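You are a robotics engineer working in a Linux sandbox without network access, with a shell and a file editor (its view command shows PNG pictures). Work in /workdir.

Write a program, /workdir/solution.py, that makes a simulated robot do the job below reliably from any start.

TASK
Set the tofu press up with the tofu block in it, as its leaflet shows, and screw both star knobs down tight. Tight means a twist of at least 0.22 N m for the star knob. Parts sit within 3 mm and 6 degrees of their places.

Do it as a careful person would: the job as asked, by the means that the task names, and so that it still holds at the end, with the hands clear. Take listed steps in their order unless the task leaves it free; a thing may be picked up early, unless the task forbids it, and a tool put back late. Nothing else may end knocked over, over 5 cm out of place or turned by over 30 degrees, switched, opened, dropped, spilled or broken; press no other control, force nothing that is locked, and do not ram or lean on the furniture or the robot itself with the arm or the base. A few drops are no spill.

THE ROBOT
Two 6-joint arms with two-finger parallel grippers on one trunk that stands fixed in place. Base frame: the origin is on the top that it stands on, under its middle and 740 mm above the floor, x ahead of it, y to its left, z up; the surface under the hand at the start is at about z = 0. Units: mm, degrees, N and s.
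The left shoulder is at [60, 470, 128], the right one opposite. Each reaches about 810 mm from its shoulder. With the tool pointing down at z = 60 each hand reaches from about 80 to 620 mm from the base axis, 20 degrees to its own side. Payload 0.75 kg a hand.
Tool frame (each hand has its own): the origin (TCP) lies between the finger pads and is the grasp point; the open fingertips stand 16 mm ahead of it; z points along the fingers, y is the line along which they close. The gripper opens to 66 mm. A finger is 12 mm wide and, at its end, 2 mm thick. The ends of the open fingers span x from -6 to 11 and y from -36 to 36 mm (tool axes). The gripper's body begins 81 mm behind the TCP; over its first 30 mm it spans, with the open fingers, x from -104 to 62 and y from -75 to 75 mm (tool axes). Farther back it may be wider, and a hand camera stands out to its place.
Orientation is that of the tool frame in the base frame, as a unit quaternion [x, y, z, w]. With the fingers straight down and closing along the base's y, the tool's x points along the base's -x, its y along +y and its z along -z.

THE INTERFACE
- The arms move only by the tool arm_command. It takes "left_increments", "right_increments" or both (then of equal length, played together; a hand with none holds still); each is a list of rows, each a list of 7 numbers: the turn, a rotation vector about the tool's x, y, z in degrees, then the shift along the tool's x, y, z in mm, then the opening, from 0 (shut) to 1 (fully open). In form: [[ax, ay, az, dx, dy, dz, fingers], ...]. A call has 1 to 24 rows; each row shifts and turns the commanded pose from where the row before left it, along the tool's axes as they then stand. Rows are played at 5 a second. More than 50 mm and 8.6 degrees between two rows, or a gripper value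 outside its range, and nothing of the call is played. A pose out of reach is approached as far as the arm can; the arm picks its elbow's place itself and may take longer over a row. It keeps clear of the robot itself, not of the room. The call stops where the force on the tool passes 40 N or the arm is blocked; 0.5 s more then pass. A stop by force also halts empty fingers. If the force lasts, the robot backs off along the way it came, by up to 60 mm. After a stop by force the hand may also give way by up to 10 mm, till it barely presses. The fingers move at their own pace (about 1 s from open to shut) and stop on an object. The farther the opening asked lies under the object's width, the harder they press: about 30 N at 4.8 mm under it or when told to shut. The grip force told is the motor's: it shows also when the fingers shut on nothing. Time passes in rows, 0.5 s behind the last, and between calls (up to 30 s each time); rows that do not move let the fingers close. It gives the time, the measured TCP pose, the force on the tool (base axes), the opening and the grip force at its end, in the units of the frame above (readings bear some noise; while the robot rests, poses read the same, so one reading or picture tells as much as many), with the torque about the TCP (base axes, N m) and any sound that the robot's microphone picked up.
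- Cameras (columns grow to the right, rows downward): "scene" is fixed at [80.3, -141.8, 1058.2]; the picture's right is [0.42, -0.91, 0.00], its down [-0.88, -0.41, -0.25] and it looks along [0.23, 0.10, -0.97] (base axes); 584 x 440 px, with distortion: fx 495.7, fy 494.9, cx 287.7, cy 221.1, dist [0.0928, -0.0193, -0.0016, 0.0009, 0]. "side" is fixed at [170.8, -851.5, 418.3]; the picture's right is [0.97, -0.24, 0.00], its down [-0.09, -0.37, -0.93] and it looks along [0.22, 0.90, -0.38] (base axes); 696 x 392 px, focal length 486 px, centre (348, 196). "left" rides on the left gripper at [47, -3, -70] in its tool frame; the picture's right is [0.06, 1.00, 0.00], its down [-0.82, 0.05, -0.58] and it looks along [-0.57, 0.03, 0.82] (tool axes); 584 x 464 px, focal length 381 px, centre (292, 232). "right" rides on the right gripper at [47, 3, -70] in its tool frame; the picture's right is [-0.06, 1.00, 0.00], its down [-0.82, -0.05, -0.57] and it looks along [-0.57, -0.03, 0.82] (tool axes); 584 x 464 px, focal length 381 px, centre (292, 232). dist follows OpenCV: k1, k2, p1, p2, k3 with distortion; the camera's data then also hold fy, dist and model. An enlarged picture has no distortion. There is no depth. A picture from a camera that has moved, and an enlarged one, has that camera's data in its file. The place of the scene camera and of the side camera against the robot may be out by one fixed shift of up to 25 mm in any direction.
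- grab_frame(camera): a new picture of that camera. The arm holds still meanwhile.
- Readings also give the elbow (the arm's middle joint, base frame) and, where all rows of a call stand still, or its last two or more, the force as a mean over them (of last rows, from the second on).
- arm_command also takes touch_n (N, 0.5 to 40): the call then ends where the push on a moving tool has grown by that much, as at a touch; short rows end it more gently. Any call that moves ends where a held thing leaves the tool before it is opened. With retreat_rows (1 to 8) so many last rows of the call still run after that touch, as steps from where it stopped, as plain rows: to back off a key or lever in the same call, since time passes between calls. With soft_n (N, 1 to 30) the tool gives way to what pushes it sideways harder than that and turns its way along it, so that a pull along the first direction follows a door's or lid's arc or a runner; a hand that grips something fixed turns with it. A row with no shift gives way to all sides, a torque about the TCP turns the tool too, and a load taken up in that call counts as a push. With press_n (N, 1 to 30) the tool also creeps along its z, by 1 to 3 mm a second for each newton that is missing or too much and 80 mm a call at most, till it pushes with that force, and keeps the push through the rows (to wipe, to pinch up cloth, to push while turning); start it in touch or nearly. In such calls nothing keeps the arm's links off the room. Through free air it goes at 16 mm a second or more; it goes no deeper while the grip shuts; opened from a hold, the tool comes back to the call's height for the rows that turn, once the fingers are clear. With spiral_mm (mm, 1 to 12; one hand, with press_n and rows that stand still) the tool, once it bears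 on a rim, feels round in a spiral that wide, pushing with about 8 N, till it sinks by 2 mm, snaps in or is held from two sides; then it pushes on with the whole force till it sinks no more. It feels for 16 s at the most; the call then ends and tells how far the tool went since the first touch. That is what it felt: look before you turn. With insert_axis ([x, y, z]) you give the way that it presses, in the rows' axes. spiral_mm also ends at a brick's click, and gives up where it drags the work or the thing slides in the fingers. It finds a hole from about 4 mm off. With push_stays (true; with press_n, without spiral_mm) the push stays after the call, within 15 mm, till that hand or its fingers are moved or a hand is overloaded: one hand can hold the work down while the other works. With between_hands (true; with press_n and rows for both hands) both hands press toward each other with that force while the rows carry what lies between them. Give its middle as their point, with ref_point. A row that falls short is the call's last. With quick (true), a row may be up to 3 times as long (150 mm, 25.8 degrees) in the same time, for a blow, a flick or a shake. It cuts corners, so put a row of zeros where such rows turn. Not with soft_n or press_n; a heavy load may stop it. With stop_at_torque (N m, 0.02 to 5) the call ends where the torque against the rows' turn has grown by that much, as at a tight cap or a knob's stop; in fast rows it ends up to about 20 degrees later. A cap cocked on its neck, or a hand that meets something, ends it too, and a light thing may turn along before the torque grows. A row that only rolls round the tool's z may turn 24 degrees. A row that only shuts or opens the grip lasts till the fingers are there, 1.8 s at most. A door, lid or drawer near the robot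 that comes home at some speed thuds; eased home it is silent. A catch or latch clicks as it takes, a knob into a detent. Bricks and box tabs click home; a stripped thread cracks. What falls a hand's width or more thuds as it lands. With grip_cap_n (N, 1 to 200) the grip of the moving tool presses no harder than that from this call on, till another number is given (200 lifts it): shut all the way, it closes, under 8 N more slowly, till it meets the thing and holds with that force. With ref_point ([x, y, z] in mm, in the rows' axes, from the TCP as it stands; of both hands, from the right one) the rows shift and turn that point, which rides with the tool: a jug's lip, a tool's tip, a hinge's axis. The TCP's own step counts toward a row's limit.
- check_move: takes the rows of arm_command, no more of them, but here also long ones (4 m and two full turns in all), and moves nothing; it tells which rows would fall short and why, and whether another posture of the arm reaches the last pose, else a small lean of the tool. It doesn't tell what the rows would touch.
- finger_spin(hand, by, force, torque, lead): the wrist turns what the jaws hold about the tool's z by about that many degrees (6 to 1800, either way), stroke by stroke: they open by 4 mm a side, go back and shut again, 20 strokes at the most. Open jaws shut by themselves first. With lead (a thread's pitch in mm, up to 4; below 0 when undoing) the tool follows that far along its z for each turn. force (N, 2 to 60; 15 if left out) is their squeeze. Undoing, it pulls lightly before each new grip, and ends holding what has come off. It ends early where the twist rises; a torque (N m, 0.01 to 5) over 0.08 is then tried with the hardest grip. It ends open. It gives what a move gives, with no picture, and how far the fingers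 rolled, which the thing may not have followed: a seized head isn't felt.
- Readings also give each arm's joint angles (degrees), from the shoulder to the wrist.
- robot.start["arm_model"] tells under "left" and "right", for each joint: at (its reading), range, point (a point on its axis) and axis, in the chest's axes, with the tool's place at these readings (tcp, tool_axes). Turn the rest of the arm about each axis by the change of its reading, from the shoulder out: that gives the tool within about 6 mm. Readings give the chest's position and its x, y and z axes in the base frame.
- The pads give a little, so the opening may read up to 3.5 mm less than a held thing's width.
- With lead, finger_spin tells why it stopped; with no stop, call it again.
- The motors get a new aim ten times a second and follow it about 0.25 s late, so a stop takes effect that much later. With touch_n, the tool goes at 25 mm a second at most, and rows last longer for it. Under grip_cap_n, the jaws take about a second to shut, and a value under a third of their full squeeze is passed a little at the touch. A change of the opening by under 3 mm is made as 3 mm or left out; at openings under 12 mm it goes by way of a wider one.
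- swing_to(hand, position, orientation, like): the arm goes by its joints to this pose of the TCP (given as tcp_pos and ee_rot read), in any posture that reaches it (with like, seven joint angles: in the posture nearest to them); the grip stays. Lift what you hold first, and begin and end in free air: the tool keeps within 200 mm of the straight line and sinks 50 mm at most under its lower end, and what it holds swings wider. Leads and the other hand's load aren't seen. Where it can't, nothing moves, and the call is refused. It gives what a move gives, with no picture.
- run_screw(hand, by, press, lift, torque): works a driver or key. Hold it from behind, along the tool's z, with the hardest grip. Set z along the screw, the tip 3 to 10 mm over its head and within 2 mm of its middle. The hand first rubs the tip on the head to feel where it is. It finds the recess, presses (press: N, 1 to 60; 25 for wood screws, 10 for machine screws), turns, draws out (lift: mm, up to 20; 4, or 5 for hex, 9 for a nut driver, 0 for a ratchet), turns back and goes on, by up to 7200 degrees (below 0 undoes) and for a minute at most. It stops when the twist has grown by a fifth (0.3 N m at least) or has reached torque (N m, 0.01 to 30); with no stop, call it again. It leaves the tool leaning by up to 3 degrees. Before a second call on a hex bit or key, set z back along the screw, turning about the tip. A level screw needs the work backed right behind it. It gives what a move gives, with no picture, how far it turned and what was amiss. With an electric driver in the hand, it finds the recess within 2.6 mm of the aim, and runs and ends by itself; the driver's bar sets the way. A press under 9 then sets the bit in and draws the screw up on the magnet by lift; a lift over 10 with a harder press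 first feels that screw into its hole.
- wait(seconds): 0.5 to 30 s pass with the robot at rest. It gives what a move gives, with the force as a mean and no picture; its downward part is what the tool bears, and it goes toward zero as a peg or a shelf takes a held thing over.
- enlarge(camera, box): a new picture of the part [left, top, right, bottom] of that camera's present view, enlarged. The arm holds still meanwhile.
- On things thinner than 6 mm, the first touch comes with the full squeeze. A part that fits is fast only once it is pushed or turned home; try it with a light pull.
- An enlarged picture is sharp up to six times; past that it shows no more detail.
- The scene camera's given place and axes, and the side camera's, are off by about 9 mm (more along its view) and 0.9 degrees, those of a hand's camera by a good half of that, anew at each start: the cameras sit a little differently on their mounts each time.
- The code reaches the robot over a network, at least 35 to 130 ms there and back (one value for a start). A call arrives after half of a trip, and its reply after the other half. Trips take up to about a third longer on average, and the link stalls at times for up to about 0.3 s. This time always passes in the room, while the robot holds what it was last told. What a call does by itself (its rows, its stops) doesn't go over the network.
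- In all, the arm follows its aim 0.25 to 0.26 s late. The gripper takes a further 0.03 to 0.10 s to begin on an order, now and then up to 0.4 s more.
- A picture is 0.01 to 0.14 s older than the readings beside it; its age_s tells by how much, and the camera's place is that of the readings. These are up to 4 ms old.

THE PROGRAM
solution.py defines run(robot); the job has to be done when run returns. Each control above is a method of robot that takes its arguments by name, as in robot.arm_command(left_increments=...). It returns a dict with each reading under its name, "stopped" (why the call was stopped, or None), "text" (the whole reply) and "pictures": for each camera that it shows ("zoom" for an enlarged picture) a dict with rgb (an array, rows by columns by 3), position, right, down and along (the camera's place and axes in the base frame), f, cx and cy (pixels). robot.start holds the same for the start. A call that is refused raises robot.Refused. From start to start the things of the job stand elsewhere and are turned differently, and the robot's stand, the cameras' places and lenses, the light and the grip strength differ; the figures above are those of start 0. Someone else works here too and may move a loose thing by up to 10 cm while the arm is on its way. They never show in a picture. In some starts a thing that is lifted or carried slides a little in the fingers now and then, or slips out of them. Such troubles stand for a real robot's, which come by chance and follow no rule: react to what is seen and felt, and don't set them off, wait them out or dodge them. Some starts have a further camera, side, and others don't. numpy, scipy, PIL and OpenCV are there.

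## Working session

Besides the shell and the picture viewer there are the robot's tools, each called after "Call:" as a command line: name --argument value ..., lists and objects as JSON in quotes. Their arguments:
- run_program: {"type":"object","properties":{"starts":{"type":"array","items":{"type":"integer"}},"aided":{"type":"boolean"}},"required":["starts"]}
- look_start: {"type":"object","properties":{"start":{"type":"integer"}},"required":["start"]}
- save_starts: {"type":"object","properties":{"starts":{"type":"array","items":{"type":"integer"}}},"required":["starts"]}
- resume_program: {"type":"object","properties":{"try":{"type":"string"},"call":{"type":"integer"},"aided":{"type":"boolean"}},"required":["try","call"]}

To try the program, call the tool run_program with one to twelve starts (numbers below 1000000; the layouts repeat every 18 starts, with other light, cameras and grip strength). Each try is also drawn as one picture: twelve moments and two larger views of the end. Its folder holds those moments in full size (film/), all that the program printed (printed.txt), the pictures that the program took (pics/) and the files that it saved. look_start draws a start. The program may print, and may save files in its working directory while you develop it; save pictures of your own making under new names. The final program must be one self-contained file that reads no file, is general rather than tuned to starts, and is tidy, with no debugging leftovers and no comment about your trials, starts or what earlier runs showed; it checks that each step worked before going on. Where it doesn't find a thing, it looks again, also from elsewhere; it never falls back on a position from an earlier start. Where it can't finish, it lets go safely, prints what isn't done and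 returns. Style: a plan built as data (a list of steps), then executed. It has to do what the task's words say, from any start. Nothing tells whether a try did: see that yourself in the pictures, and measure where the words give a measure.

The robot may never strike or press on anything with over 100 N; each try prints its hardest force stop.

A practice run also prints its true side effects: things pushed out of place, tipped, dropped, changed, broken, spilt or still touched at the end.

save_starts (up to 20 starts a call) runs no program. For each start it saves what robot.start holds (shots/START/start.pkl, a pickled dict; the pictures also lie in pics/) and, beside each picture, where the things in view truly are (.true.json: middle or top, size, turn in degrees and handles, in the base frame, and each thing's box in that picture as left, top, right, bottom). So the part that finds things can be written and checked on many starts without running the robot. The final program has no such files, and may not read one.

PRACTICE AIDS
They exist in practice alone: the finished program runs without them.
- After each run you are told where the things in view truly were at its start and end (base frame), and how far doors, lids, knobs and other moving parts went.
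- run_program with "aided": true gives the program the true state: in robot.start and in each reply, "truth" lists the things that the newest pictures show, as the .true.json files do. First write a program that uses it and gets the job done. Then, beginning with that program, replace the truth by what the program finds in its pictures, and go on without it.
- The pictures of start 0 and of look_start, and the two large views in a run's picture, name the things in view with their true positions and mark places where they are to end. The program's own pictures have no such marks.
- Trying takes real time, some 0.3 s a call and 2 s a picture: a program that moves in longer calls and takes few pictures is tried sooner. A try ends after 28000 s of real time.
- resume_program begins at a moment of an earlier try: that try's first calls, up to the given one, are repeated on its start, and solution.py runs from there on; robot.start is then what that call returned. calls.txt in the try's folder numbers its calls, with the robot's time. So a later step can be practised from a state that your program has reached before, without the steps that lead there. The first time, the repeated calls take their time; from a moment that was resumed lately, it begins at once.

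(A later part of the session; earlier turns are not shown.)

```bash
cd /workdir && cat src/h_handler.py
```

```text
# ---------------------------------------------------------------- taking and carrying parts

Hold = namedtuple("Hold", "cost arm grip local")
NO_HOLD = Hold(np.inf, None, None, None)
LIFT = 40.0
NO_CAP, GENTLE_CAPS = 200, (6.0, 6.6, 7.2, 7.8, 8.4)  # N; the gripper's friction takes about 2 N of it


def tool_in_part(grip, lean):
    """Pose of the tool in the part's frame; the lower corner of a leaning fingertip stays at the grip's height."""
    rot = pointing_down(grip.facing, lean)
    dip = max(-7.6 * rot[2, 0], 3.5 * rot[2, 0])
    return frame(rot, grip.tip + Z * dip - rot @ [0.5, 0, FINGERTIP] + heading(grip.facing) * 4 * np.tan(lean))


class Handler(Surveyor):
    def __init__(self, robot):
        super().__init__(robot)
        self.misses = []

    # ---- choosing how to hold a part

    def effort(self, arm, poses):
        """What it costs the arm to take these poses; infinite beyond its joints' reach."""
        postures = [Posture(arm.shoulder, pose) for pose in poses]
        strain = max(posture.strain() for posture in postures)
        if strain > 1.05:
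            return np.inf
        return 2 * max(strain, 0) ** 4 + 100 * max(strain - 0.98, 0) + 0.15 * postures[0].roll ** 2

    def crowding(self, arm, poses, gap, part):
        room = min(self.room(arm, pose, gap, [part], alone=True) for pose in poses)
        return np.inf if room < -1 else 3 * max(0.0, 1 - room / 16) ** 2 + 1.5 * max(0.0, 3.5 - room)

    def best_landing(self, arm, part, grip, local, seat, rise):
        """The best of the ways in which a part held like this can stand on the seat, as (cost, pose of the part)."""
        options = []
        for angle in range(0, 360, 15) if part.kind.round else (0, 180):
            turned = seat @ flat(0, 0, angle * DEG)
            poses = [shifted(turned @ local, Z * height) for height in (8 if part.kind is COLLAR else 0, rise)]
            options.append((self.effort(arm, poses), turned, poses))
        best = (np.inf, None)
        for effort, turned, poses in sorted(options, key=lambda option: option[0]):
            if effort < best[0]:
                best = cheapest([best, (effort + self.crowding(arm, poses, grip.width + 8, part), turned)])
        return best

    def best_hold(self, part, seat, rise, arms=None, pose=None):
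        """The cheapest way to take the part from where it is, or from the given pose, and to put it on the seat."""
        pose, options = part.pose if pose is None else pose, []
        for arm, grip, lean in itertools.product(arms or self.arms, part.kind.grips, range(-30, 37, 6)):
            local = tool_in_part(grip, lean * DEG)
            poses = [shifted(pose @ local @ grip.cant, Z * height) for height in (0, LIFT)]
            cost = grip.cost + (abs(lean) / 16) ** 1.5 * (1 if lean > 0 else 1.3) + self.effort(arm, poses)
            cost += sum(max(0.0, 3 - norm(step_between(tool, poses[0])[:3]) / (10 * DEG)) for miss, tool in self.misses if miss is part)
            options.append((cost, arm, grip, lean, local, poses))
        best, landed = NO_HOLD, {}
        for cost, arm, grip, lean, local, poses in sorted(options, key=lambda option: option[0]):
            if cost >= best.cost:
                break
            key = (arm, lean, part.kind.round or id(grip))
            if key not in landed:
                landed[key] = self.best_landing(arm, part, grip, local, seat, rise)[0]
            cost += landed[key]
            if cost < best.cost:
                cost += self.crowding(arm, poses, min(FULL_GAP, grip.width + part.kind.spare), part)
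            best = cheapest([best, Hold(cost, arm, grip, local)])
        return best

    def free_spots(self, part):
        """Poses on the table at which the part would stand well clear of everything else."""
        others = [Body(thing.shape, thing.pose) for thing in self.parts + self.fixtures if thing is not part]
        yaws = [0] if part.kind.round else range(0, 180, 45)
        spots = [flat(x, y, yaw * DEG) for x in range(110, 500, 30) for y in range(-300, 280, 30) for yaw in yaws]
        spots = [spot for spot in spots if not self.taken(spot[:3, 3], self.scene)]
        return (spot for spot in sorted(spots, key=lambda s: max(norm(s[:2, 3] - a.shoulder[:2]) for a in self.arms))
                if all(clearance(Body(part.shape, spot), other, 30) >= 30 for other in others))

    def best_relay(self, part, seat, rise, worth):
        """A free spot to which one hand can bring the part for a better hold, as (hold for bringing it, spot)."""
        best = (worth, NO_HOLD, None)
        for spot in itertools.islice(self.free_spots(part), 14):
            cost = self.best_hold(part, seat, rise, pose=spot).cost
            if cost < best[0]:
                first = self.best_hold(part, spot, LIFT)
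                best = cheapest([best, (cost + 0.4 * first.cost, first, spot)])
        return best[1:]

    # ---- taking a part

    def inspect(self, arm, part, facing):
        """Looks at the part from some way off, and from another side where the first look fails."""
        target, size = apply(part.pose, Z * part.kind.height / 2), norm(np.subtract(*part.shape.bounds))
        for swings in ((0, 40, -40), (90, -90, 135, -135, 180)):
            poses = self.viewpoints(arm, target, facing, swings, (62, 48, 78, 36), (200 + 0.6 * size, 280 + 0.6 * size))
            for pose in itertools.islice(poses, 1):
                self.travel(arm, pose, within=12)
                if self.look(arm, part):
                    return True
        return False

    def steer(self, arm, goal, heights):
        """Comes straight down by stages, so that each one works off the error of the last."""
        for height in heights:
            reply = self.follow(arm, [shifted(goal(), Z * height)], stride=7)
            if reply["stopped"] or (height > 5 and arm.force[2] > BEARING + 6):
                raise Setback("the " + arm.name + " hand met something on its way down")

    def play_in_grip(self, arm, slide):
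        """How far the held part may have moved between the pads, as a covariance; slide is in mm and degrees."""
        carry = lever(arm.held.pose[:3, 3] - arm.pose[:3, 3]) @ np.kron(np.eye(2), arm.pose[:3, :3])
        sizes = np.array([0.3 * DEG, DEG, 0.3 * DEG, 1, 0.15, 1]) * slide
        return carry @ np.diag(sizes ** 2) @ carry.T

    def shut_on(self, arm, part, grip):
        """Shuts the fingers and, where they meet the part's width, lets the part ride on the hand."""
        soft = part.kind is TOFU
        for cap in GENTLE_CAPS if soft else [NO_CAP]:
            self.set_fingers(arm, 0, grip_cap_n=cap)
            if not soft or np.mean([self.play(arm, [self.row(arm)] * rows)[arm.name + "_grip_force"] for rows in (3, 1)]) > 5.1:
                break
        self.note("  grip", part.name, arm.gap, cap, (inverse(arm.pose) @ part.pose)[:3, 3], arm.force)
        if not max(0.8, grip.width - (15 if soft else 5)) < arm.gap < grip.width + 2.5:
            self.leave(arm, grip.width + part.kind.spare)
            raise Setback("the fingers missed the " + part.name)
        arm.held, arm.grip, arm.held_gap = part, grip, arm.gap
        if soft:
            part.shape = tofu_shape(arm.gap + 0.3)

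    def take(self, part, hold):
        arm, kind = hold.arm, part.kind

        def goal():
            return part.pose @ hold.local @ hold.grip.cant

        above = kind.height - hold.grip.tip[2]
        self.misses.append((part, goal()))
        self.travel(arm, shifted(goal(), Z * (above + 25)))
        part.loosen(spread(0, 0.5, 1.0, 0))
        if not self.look(arm, part):
            raise Setback("the " + part.name + " is not where it was")
        self.set_fingers(arm, hold.grip.width + kind.spare)
        self.settle(arm, shifted(goal(), Z * (above + 8)), within=1.5, rounds=4)
        self.steer(arm, goal, [height for height in (22, 14, 8, 4, 1) if height < above + 4])
        self.settle(arm, goal(), within=1.0, rounds=6)
        if norm(arm.pose[:3, 3] - goal()[:3, 3]) > 4.5:
            self.note("  NOTE short", arm.pose[:3, 3] - goal()[:3, 3], arm.force, goal()[:3, 3], arm.shoulder)
            raise Setback("the " + arm.name + " hand does not get down to the " + part.name)
        self.shut_on(arm, part, hold.grip)
        self.misses.pop()
        local = hold.grip.cant @ inverse(arm.pose) @ part.pose
        local[1, 3] = inverse(hold.local)[1, 3]
        part.put(arm.pose @ local, spread(1.5, 8 if kind is KNOB else 1.5, 1.0, 1.0), arm)
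        self.rise(arm, LIFT)
        self.clear_press(arm)
        self.check_load(arm)

    def clear_press(self, arm):
        """Draws the hand straight up until it and its load are over the rods, where they are at the press."""
        for _ in range(12):
            points = arm.held.outline_points() if arm.held else apply(arm.pose, [(0, 0, FINGERTIP)])
            local = apply(inverse(self.base.pose), points)
            inside = np.all(np.abs(local[:, :2]) < (112, 70), axis=1)
            if not inside.any() or local[:, 2].min() > ROD_TOP + 8:
                break
            self.rise(arm, 15)

    def check_load(self, arm, wholes=None):
        """Measures how the part now sits in the fingers; wholes gives a picture for each camera that is to look."""
        part = arm.held
        views = [self.close_up(camera, whole, part.outline_points(), 45)
                 for camera, whole in (wholes or {arm: self.view(arm)}).items()]
        for slide, enough in ((1.2, all), (6, any)):
            part.loosen(self.play_in_grip(arm, slide))
            if enough([self.observe(part, view, near=self.play_in_grip(arm, slide + 4)) for view in views]):
                self.note("  load", (inverse(arm.pose) @ part.pose)[:3, 3], round(tilt_of(part.pose) / DEG, 1), arm.gap)
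                return
        raise Setback("the " + part.name + " has shifted in the fingers")

    def fetch(self, parts, seat, rise):
        """Gets one of the parts into a hand that can put it on the seat, by way of the table if need be."""
        for _ in range(3):
            _, hold, part = cheapest((hold.cost, hold, part) for part in parts for hold in [self.best_hold(part, seat, rise)])
            goal = (seat, rise)
            if hold.cost > (3.5 if part.kind.round else 10 if part.kind is TOFU else 5.5):
                for each in sorted(parts, key=lambda each: norm(each.pose[:3, 3] - seat[:3, 3])):
                    first, spot = self.best_relay(each, seat, rise, hold.cost - 1.0)
                    if first.arm:
                        hold, part, goal = first, each, (spot, LIFT)
                        break
            if not hold.arm:
                break
            self.park(self.other(hold.arm))
            if not self.inspect(hold.arm, part, yaw_of(part.pose) + hold.grip.facing):
                part.found = False
                raise Setback("the " + part.name + " is not where it was")
            hold = self.best_hold(part, *goal, arms=[hold.arm])
            if hold.arm:
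                self.note("hold", part.name, hold.arm.name, round(hold.cost, 2), hold.grip.tip, hold.grip.facing / DEG, "lean", round(-np.arcsin(hold.local[2, 0]) / DEG), "cant" * bool(hold.grip.cant[1, 2]), "" if goal[0] is seat else ("relay", goal[0][:2, 3]))
                self.take(part, hold)
                if goal[0] is seat:
                    return hold.arm
                self.put_down(hold.arm, goal[0])
        raise Setback("no hand can take the " + parts[0].name + " to its place")

    # ---- setting a part down

    def bring(self, arm, seat, rise):
        """Carries the held part over its seat; gives a function for the tool pose that would seat it."""
        part = arm.held
        _, turned = self.best_landing(arm, part, arm.grip, inverse(part.local), seat(), rise)
        if turned is None:
            raise Setback("the " + part.name + " sits awkwardly in the fingers")
        twist, closing = inverse(seat()) @ turned, (turned @ inverse(part.local))[:3, 1]

        def goal():
            pose = seat() @ twist @ inverse(part.local)
            if part.kind.round:
                pose = turned_about(pose, Z * np.cross(pose[:3, 1], closing)[2], seat()[:3, 3])
            return pose

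        self.travel(arm, shifted(goal(), Z * rise))
        return goal

    def lower(self, arm, goal, depth):
        """Lets the tool down in small steps to this height over the goal, or until the held part bears."""
        lag = 0.0
        while lag < 18 and arm.force[2] < BEARING:
            step = step_between(arm.pose, goal())
            if -step[5] < depth + 0.5 or (-step[5] < 1.2 and lag > 3):
                break
            sideways = step[3:5] * max(0.0, 1 - 0.6 / (norm(step[3:5]) + 1e-6))
            before = arm.pose[2, 3]
            self.follow(arm, [moved(arm.pose, np.r_[0.5 * step[:3], sideways, -2.0])], stride=2)
            lag = max(0.0, lag + 2 - (before - arm.pose[2, 3]))
            self.note("  down", arm.pose[:3, 3] - goal()[:3, 3], arm.force, round(lag, 1))

    def hover(self, arm, goal):
        """Centres the held part just over its goal; where it touches down off centre, it is lifted so as not to drag."""
        for count in range(40):
            step = step_between(arm.pose, goal())
            aside, height = max(norm(step[3:5]), 50 * norm(step[:3])), -step[5]
            touching = height < 1.2 or arm.force[2] > BEARING - 2
            if height < 3.8 and aside < 0.5 + 0.015 * count + 0.5 * touching:
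                break
            if touching:
                self.rise(arm, 12)
            else:
                down = np.clip(height - 2.6, 0, 1.5) if aside < 1.5 or height > 7 else 0.0
                self.follow(arm, [moved(arm.pose, np.r_[0.7 * step[:5], -down])], stride=10)
        self.note("  NOTE hover", count, step / [DEG, DEG, DEG, 1, 1, 1], arm.force)

    def touch_down(self, arm, goal, depth=-2.0):
        self.settle(arm, shifted(goal(), Z * 3), within=1.0, rounds=6)
        self.lower(arm, goal, depth)

    def leave(self, arm, gap):
        """Opens the fingers a little, draws the hand up, and then opens them fully."""
        if arm.held:
            arm.release()
        self.set_fingers(arm, gap)
        self.rise(arm, 45)
        self.set_fingers(arm, FULL_GAP, grip_cap_n=NO_CAP)

    def put_down(self, arm, spot):
        part, goal = arm.held, self.bring(arm, lambda: spot, LIFT)
        self.check_load(arm)
        self.steer(arm, goal, (20, 9, 4))
        self.touch_down(arm, goal)
        self.leave(arm, arm.grip.width + 12)
        part.put(flat(*part.pose[:2, 3], yaw_of(part.pose), spot[2, 3]), spread(0.3, 3, 4, 0.5))

    def unload(self, arm):
        """Sets whatever the hand holds down on a free spot, by feel."""
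        part = arm.held
        _, spot = cheapest((self.best_landing(arm, part, arm.grip, inverse(part.local), spot, LIFT)[0], spot)
                           for spot in itertools.islice(Handler.free_spots(self, part), 40))
        goal = self.bring(arm, lambda: spot, LIFT)
        self.steer(arm, goal, [22])
        self.lower(arm, goal, -2)
        self.leave(arm, arm.grip.width + 12)
        part.loosen(spread(1, 5, 6, 3))
```

```bash
cd /workdir && cat src/f_rig.py src/g_survey.py
```

```text
# ---------------------------------------------------------------- moving and looking

WALL_BEHIND_LEAFLET = 205.0
OWN_BERTH = 14.0  # mm; the robot keeps about this far from its own body
BEARING = 9.0  # N upward on the tool: clearly more than the joints' friction shows


class Setback(Exception):
    """A step did not work out and may be tried again."""


class Rig:
    """The robot with its two arms and its cameras, and the things that stand in their way."""

    def __init__(self, robot):
        self.robot, self.belief = robot, Belief()
        self.arms = [Arm(self.belief, name, robot.start) for name in ("left", "right")]
        self.scene = Node(self.belief, camera_pose(robot.start["pictures"]["scene"]), spread(1.0, 1.0, 12, 14))
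        self.inventory = [Part(self.belief, kind) for kind in INVENTORY]
        self.leaflet, self.base, self.board = self.inventory[:3]
        self.stand = None  # where the base stood at first
        self.fixtures = [Body(column_shape((108, 50), (84, 110)), np.eye(4)),
                         Body(column_shape((56, 700)), frame(turn(-Y * 17 * DEG), Z * 100))]
        self.fixtures += [Body(column_shape((216, 14), (166, 115), (140, 140)), flat(*arm.shoulder[:2])) for arm in self.arms]

    @property
    def parts(self):
        return [part for part in self.inventory if part.found and (self.base.found or part.parent is not self.base)]

    def other(self, arm):
        return self.arms[arm is self.arms[0]]

    def call(self, control, **arguments):
        try:
            reply = getattr(self.robot, control)(**arguments)
        except self.robot.Refused as refusal:
            raise Setback("the robot refused a move: " + str(refusal)) from refusal
        for arm in self.arms:
            arm.take_in(reply)
        return reply

    def play(self, arm, rows, **options):
        for first in range(0, len(rows), 24):
            reply = self.call("arm_command", **{arm.name + "_increments": rows[first:first + 24]}, **options)
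            if arm.held and (arm.gap < max(0.8, arm.held_gap - 4) or "left the tool" in (reply["stopped"] or "")):
                self.note("  LOST", arm.held.name, arm.pose[:3, 3], arm.gap, reply["stopped"], reply.get("sound"))
                part = arm.release()
                part.found = False
                raise Setback("the " + part.name + " slipped out of the fingers")
            if reply["stopped"]:
                break
        return reply

    def row(self, arm, start=np.eye(4), end=np.eye(4)):
        step = inverse(start) @ end
        return [*map(float, turn_of(step[:3, :3]) / DEG), *map(float, step[:3, 3]), arm.opening / FULL_GAP]

    def follow(self, arm, poses, stride=35.0, **options):
        """Moves the tool through true poses, in rows of at most stride mm."""
        rows, last = [], arm.read
        for goal in map(arm.reading_for, poses):
            start, step = last, step_between(last, goal)
            count = int(max(norm(step[3:]) / stride, norm(step[:3]) / (8 * DEG))) + 1
            for k in range(1, count + 1):
                now = moved(start, step * k / count)
                rows.append(self.row(arm, last, now))
                last = now
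        return self.play(arm, rows, **options)

    def settle(self, arm, goal, within=1.0, rounds=8):
        """Works off what sag and friction leave between the tool and its goal, unless the tool bears on something."""
        for gain in [1.0] + [0.7] * (rounds - 1):
            step = step_between(arm.pose, goal)
            if arm.force[2] > BEARING or (norm(step[3:5]) < within and abs(step[5]) < within + 1
                                          and norm(step[:3]) < (0.3 + 0.4 * within) * DEG):
                break
            self.follow(arm, [moved(arm.pose, gain * step)], stride=10)

    def pressing(self, arm, force):
        """The options with which a call keeps pushing straight down."""
        return {"press_n": force, "insert_axis": [float(v) for v in -arm.pose[2, :3]]}

    def set_fingers(self, arm, gap, **options):
        arm.opening = float(np.clip(gap, 0, FULL_GAP))
        return self.play(arm, [self.row(arm)] * 3, **options)

    # ---- looking

    def view(self, camera, box=None):
        """A picture from the scene camera or from an arm's, whole or of a part of it."""
        name, eye = ("scene", camera) if camera is self.scene else (camera.name, camera.camera)
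        if box is None:
            return View(self.robot.grab_frame(camera=name)["pictures"][name], eye)
        return View(self.robot.enlarge(camera=name, box=box)["pictures"]["zoom"], eye)

    def close_up(self, camera, whole, points, margin=25):
        """An enlarged picture of the points, or the whole one where that gains little."""
        pixels = whole.project(points)
        pixels = pixels[whole.inside(pixels, -30)]
        if not len(pixels):
            return whole
        low, high = (pixels.min(0) - margin).clip(0), np.minimum(pixels.max(0) + margin, whole.size)
        share = max(((high - low) / whole.size).max(), 0.2)
        if share > 0.75:
            return whole
        size = np.round(share * whole.size)
        corner = ((low + high - size) / 2).clip(0, whole.size - size)
        return self.view(camera, [int(v) for v in (*corner, *(corner + size))])

    def screens(self, part, eye):
        """Everything that may hide the part from this camera."""
        hands = [Body(finger_shape(round(arm.gap), 1.5) if eye is arm.camera else hand_shape(round(arm.gap)), arm.pose)
                 for arm in self.arms]
        return hands + [Body(p.shape, p.pose) for p in self.parts if p is not part]

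    def shows(self, part, view):
        """Whether enough of the part should be in the view to measure it."""
        return len(Outline(view, part, self.screens(part, view.eye))) >= 25

    def observe(self, part, view, least=0.55, near=None):
        """Matches the part to the view and, where it agrees well enough, learns from it."""
        fit = part.fit([view], self.screens(part, view.eye), near)
        good = fit.share >= least and fit.count >= 15 and fit.surprise < 40
        self.trace(part, view, fit, good)
        if good:
            fit.accept()
        return good

    def doubt(self, part, eye):
        """How many mm the part may be off, as the camera sees it."""
        at = part.pose[:3, 3]
        jacobian = (part.jacobian(at) - eye.jacobian(at))[3:]
        return float(np.sqrt(np.trace(jacobian @ self.belief.cov @ jacobian.T)))

    def look(self, camera, part, whole=None, least=0.55):
        """Measures the part in an enlarged picture; where its place is uncertain, in the whole picture first."""
        whole = whole or self.view(camera)
        doubt = self.doubt(part, whole.eye)
        if doubt > 7 and not self.observe(part, whole, least):
            return False
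        return self.observe(part, self.close_up(camera, whole, part.outline_points(), 12 + 5 * min(doubt, 7)), least)

    def viewpoint(self, arm, target, facing, elevation, distance):
        """The tool pose from which the hand's camera sees the target a little beyond the fingertips."""
        rot = pointing_down(facing, 66 * DEG - elevation)
        eye = target - distance * (np.cos(elevation) * heading(facing) - np.sin(elevation) * Z)
        return frame(rot, eye - rot @ arm.camera.local[:3, 3])

    # ---- keeping clear

    def room(self, arm, pose, gap=None, ignore=(), load=None, alone=False):
        """How far the arm, and a load given in the tool frame, keep from everything with the tool at this pose."""
        hand = Body(hand_shape(round(arm.opening if gap is None else gap)), pose)
        links = Posture(arm.shoulder, pose).links()
        movers = [hand] if load is None else [hand, Body(load.shape, pose @ load.pose)]
        least = min(30.0, apply(pose, hand.shape.cloud[hand.shape.cloud[:, 2] < 0])[:, 2].min())
        for thing in self.parts + self.fixtures:
            if thing is not arm.held and thing not in ignore:
                body, berth = Body(thing.shape, thing.pose), OWN_BERTH * (thing in self.fixtures)
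                least = min(least, *(clearance(mover, body, 30 + berth) - berth for mover in movers),
                            body.shape.distance(apply(inverse(body.pose), links[5:]), 75) - 45)
        if self.leaflet.found:
            least = min(least, WALL_BEHIND_LEAFLET - apply(inverse(self.leaflet.pose) @ pose, hand.shape.cloud)[:, 0].max())
        other = self.other(arm)
        return least if alone else min(least, self.apart(arm, hand, Body(hand_shape(round(other.gap)), other.pose)))

    def apart(self, arm, hand, other_hand):
        """How far the two arms keep from each other, with the hands like this."""
        own, others = Posture(arm.shoulder, hand.pose).links(), Posture(self.other(arm).shoulder, other_hand.pose).links()
        return min(np.linalg.norm(own[:, None] - others, axis=2).min() - 105, clearance(hand, other_hand, 45) - 15,
                   *(body.shape.distance(apply(inverse(body.pose), links), 85) - 55
                     for body, links in ((hand, others), (other_hand, own))))

    def within_reach(self, arm, pose):
        """The pose, with the fingers leaning outward as far as is needed to reach it."""
        for _ in range(30):
            posture = Posture(arm.shoulder, pose)
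            if posture.span < 592 and posture.pitch < 116 * DEG:
                break
            pose = turned_about(pose, -posture.axes[1] * 2 * DEG, pose[:3, 3])
        return pose

    def sweep(self, arm, start, end, curved):
        """Poses from start to end along which the wrist rolls evenly, so that it stays off its stops."""
        first, last = Posture(arm.shoulder, start), Posture(arm.shoulder, end)
        a, b = start[:3, 3] - arm.shoulder, end[:3, 3] - arm.shoulder
        count = int(max(norm(b - a) / 30, abs(last.roll - first.roll) / (14 * DEG),
                        norm(end[:3, 2] - start[:3, 2]) / (7 * DEG))) + 1
        poses = []
        for share in np.arange(1, count) / count:
            point = a + share * (b - a)
            if curved:
                point[:2] = unit(point[:2]) * (norm(a[:2]) + share * (norm(b[:2]) - norm(a[:2])))
            along = unit(start[:3, 2] + share * (end[:3, 2] - start[:3, 2]))
            across = unit(np.cross(along, start[:3, 0]))
            pose = self.within_reach(arm, frame(np.column_stack([np.cross(across, along), across, along]), arm.shoulder + point))
            roll = first.roll + share * (last.roll - first.roll)
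            poses.append(pose @ frame(turn(Z * (roll - Posture(arm.shoulder, pose).roll))))
        return poses + [end]

    def route(self, arm, goal):
        """The lowest way up, across and down to the goal that keeps clear of everything."""
        start, load = arm.pose, arm.held and Body(arm.held.shape, arm.held.local)
        margin = min(22.0, *(self.room(arm, pose, load=load) - 2 for pose in (start, goal)))
        floor, best = max(start[2, 3], goal[2, 3]), (-np.inf, None)
        for height, curved in itertools.product((0, 130, 170, 205, 240, 290, 340), (False, True)):
            if 0 < height < floor + 10:
                continue
            corners = [start, *(self.within_reach(arm, shifted(p, Z * (height - p[2, 3]))) for p in (start, goal) if height), goal]
            poses = [p for a, b in zip(corners, corners[1:]) for p in self.sweep(arm, a, b, curved)]
            spare = np.inf
            for pose in poses[:-1]:
                away = min(norm(pose[:2, 3] - end[:2, 3]) for end in (start, goal))
                spare = min(spare, self.room(arm, pose, load=load) - min(22.0, margin + 0.4 * away),
                            100 * (1.08 - Posture(arm.shoulder, pose).strain()))
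                if spare < best[0]:
                    break
            if spare >= 0:
                return poses
            best = max(best, (spare, poses), key=lambda entry: entry[0])
        if best[0] < -14:
            self.note("NOWAY", best[0], start[:3, 3], goal[:3, 3], [(round(self.room(arm, p, load=load)), round(Posture(arm.shoulder, p).strain(), 2)) for p in best[1]])
            raise Setback("there is no clear way for the " + arm.name + " arm")
        return best[1]

    def travel(self, arm, goal, within=3.0):
        reply = self.follow(arm, self.route(arm, goal), stride=22.0 if arm.held else 40.0)
        if reply["stopped"]:
            raise Setback("the " + arm.name + " arm was stopped: " + reply["stopped"])
        self.settle(arm, goal, within)

    def rise(self, arm, height):
        self.follow(arm, [self.within_reach(arm, shifted(arm.pose, Z * height * k / 3)) for k in (1, 2, 3)], stride=10)

    def park(self, arm):
        pose = frame(pointing_down(arm.side * 16 * DEG), arm.shoulder + (170, arm.side * 50, 172))
        if norm(arm.pose[:3, 3] - pose[:3, 3]) > 40:
            self.travel(arm, pose, within=25)

    def park_both(self):
        """Parks first whichever arm has a clear way."""
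        with contextlib.suppress(Setback):
            self.park(self.arms[0])
        for arm in self.arms[::-1]:
            self.park(arm)

    def viewpoints(self, arm, target, facing, swings, elevations, distances, room=20):
        """The poses, out of those tried, from which the arm can freely look at the target."""
        for swing, elevation, distance in itertools.product(swings, elevations, distances):
            pose = self.viewpoint(arm, target, facing + swing * DEG, elevation * DEG, distance)
            if Posture(arm.shoulder, pose).strain() < 1 and self.room(arm, pose, FULL_GAP) > room:
                yield pose

    def vantage(self, arm, parts, target):
        """The pose from which the arm's camera would best measure all of these parts, if there is one."""
        options = []
        for pose in self.viewpoints(arm, target, bearing(arm.shoulder, target), range(-100, 101, 25), (22, 36, 50), (270, 340), 26):
            lens = Lens(Body(None, pose @ arm.camera.local), *arm.optics)
            hands = [Body(finger_shape(round(FULL_GAP), 1.5), pose), Body(hand_shape(round(self.other(arm).gap)), self.other(arm).pose)]
            blur = sum(Outline(lens, part, hands + [p for p in self.parts if p is not part], 12).blur(90) for part in parts)
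            options.append((blur + 0.3 * max(0, Posture(arm.shoulder, pose).strain()) ** 4, pose))
        return cheapest(options, (0, None))[1]


# ---------------------------------------------------------------- finding the parts

class Surveyor(Rig):
    def wake(self):
        """Finds each hand's camera by its fingertips, takes the arms out of sight, and learns where everything is."""
        for arm in self.arms:
            self.follow(arm, [self.within_reach(arm, shifted(arm.pose, Z * max(5.0, 270 - arm.pose[2, 3])))])
        for arm in self.arms:
            self.park(arm)
            for _ in range(3):
                fit = arm.fingers.fit([self.view(arm)])
                if fit.share > 0.7:
                    fit.accept()
                    break
                self.follow(arm, [arm.pose @ frame(turn(Z * 50 * DEG))])
        self.survey()
        if not self.base.found:
            raise Setback("the base is nowhere to be seen")
        for arm in self.arms:
            self.calibrate(arm)
        self.stand = self.base.pose

    def calibrate(self, arm):
        """Learns the arm's errors from views of the base from several sides."""
        target, seen = self.base.pose[:3, 3] + Z * 30, 0
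        for swing, elevation in ((0, 60), (75, 68), (-75, 68), (0, 38), (0, 80), (40, 50), (-40, 50), (120, 75), (-120, 75)):
            poses = self.viewpoints(arm, target, bearing(arm.shoulder, target), [swing], [elevation], (350, 310, 400), 28)
            for pose in itertools.islice(poses, seen < 5):
                self.travel(arm, pose, within=12)
                seen += self.look(arm, self.base)
        self.park(arm)
        if seen < 2:
            raise Setback("the " + arm.name + " hand does not see the base")

    def missing(self):
        return [part for part in self.inventory if not part.found]

    def survey(self, from_above=True):
        """Looks for all that is missing: from above, and then from the hands."""
        if from_above:
            self.find(self.scene)
        for (x, y), arm in itertools.product(((300, 250), (130, 140), (380, 40), (480, 300), (110, 290), (300, 460)), self.arms):
            if not self.missing():
                break
            target = np.array([x, arm.side * y, 0.0])
            poses = self.viewpoints(arm, target, bearing(arm.shoulder, target), (0, 40, -40, 80, -80), (70, 82, 58), (400, 350))
            for pose in itertools.islice(poses, 1):
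                self.travel(arm, pose, within=15)
                self.find(arm)
                self.park(arm)

    def review(self, parts):
        """Looks from above whether these parts still lie where they did, and finds those that do not."""
        whole = self.view(self.scene)
        for part in parts:
            part.loosen(spread(0, 0.5, 1.5, 0))
        unseen = {part: part.pose for part in parts if not self.look(self.scene, part, whole, least=0.5)}
        for part in unseen:
            part.found = False
        self.find(self.scene)
        for part, pose in unseen.items():
            if not part.found:
                part.put(pose, spread(0.5, 3, 5, 1))
                part.found = True
        self.survey(from_above=False)

    def find(self, camera):
        whole = self.view(camera)
        tiles = functools.cache(lambda: self.tiles(camera, whole))
        for kind in {id(part.kind): part.kind for part in self.missing()}.values():
            views = tiles() if kind.round else [whole]
            found = sorted((s for view in views for s in sightings(view, *kind.sign, count=10 if kind.round else 20)),
                           key=lambda sighting: -sighting[0])
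            tried = []
            for score, pose in found:
                wanted = [part for part in self.missing() if part.kind is kind]
                if not wanted or score < 0.25 or len(tried) == (8 if kind.round else 3):
                    break
                if not self.taken(pose[:3, 3], whole.eye) and all(norm(pose[:3, 3] - p) > 12 for p in tried):
                    tried.append(pose[:3, 3])
                    self.note("  candidate", kind.name, round(score, 2), pose[:2, 3], round(yaw_of(pose) / DEG))
                    self.verify(camera, whole, wanted[0], pose)

    def tiles(self, camera, whole):
        """Enlarged pictures that together cover the camera's view."""
        count = 3 if camera is self.scene else 2
        size = np.round(whole.size * 1.15 / count)
        corners = itertools.product(*(np.linspace(0, room, count) for room in whole.size - size))
        return [self.view(camera, [int(v) for v in (*corner, *(corner + size))]) for corner in corners]

    def taken(self, point, eye):
        """Whether what shows at this point of the table belongs to something already known."""
        for thing in self.parts + self.fixtures:
            back = inverse(thing.pose)
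            low, high = thing.shape.bounds
            local = apply(back, point)
            if np.all((local[:2] > low[:2] - 4) & (local[:2] < high[:2] + 4)):
                return True
            if thing in self.parts and hidden(local[None], apply(back, eye.pose[:3, 3]), thing.shape.solids)[0]:
                return True
        return False

    def verify(self, camera, whole, part, pose):
        """Takes a sighting for the part if the part's whole shape matches an enlarged picture of it."""
        kind = part.kind
        pose = flat(*pose[:2, 3], yaw_of(pose), kind.foot)
        if kind is BASE and self.base.pose[:3, 0] @ pose[:3, 0] < 0:
            pose = pose @ flat(0, 0, np.pi)
        view = self.close_up(camera, whole, apply(pose, kind.shape.cloud), 14)
        for angle in (0, 24, 48) if kind is KNOB else (0,):
            part.put(pose @ flat(0, 0, angle * DEG), spread(2, 10, 40, 25) if kind is LEAFLET else spread(0.05, 10, 40, 0.5 + kind.foot / 2))
            near = spread(0.3, 8 if kind is KNOB else 2, 2 if kind.round else 4, 1.5)
            part.found = True
            part.found = self.observe(part, view, 0.4 if kind is LEAFLET else 0.6, near)
            if part.found:
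                part.loosen(spread(0, 0.5, 2, 0))
                return
```

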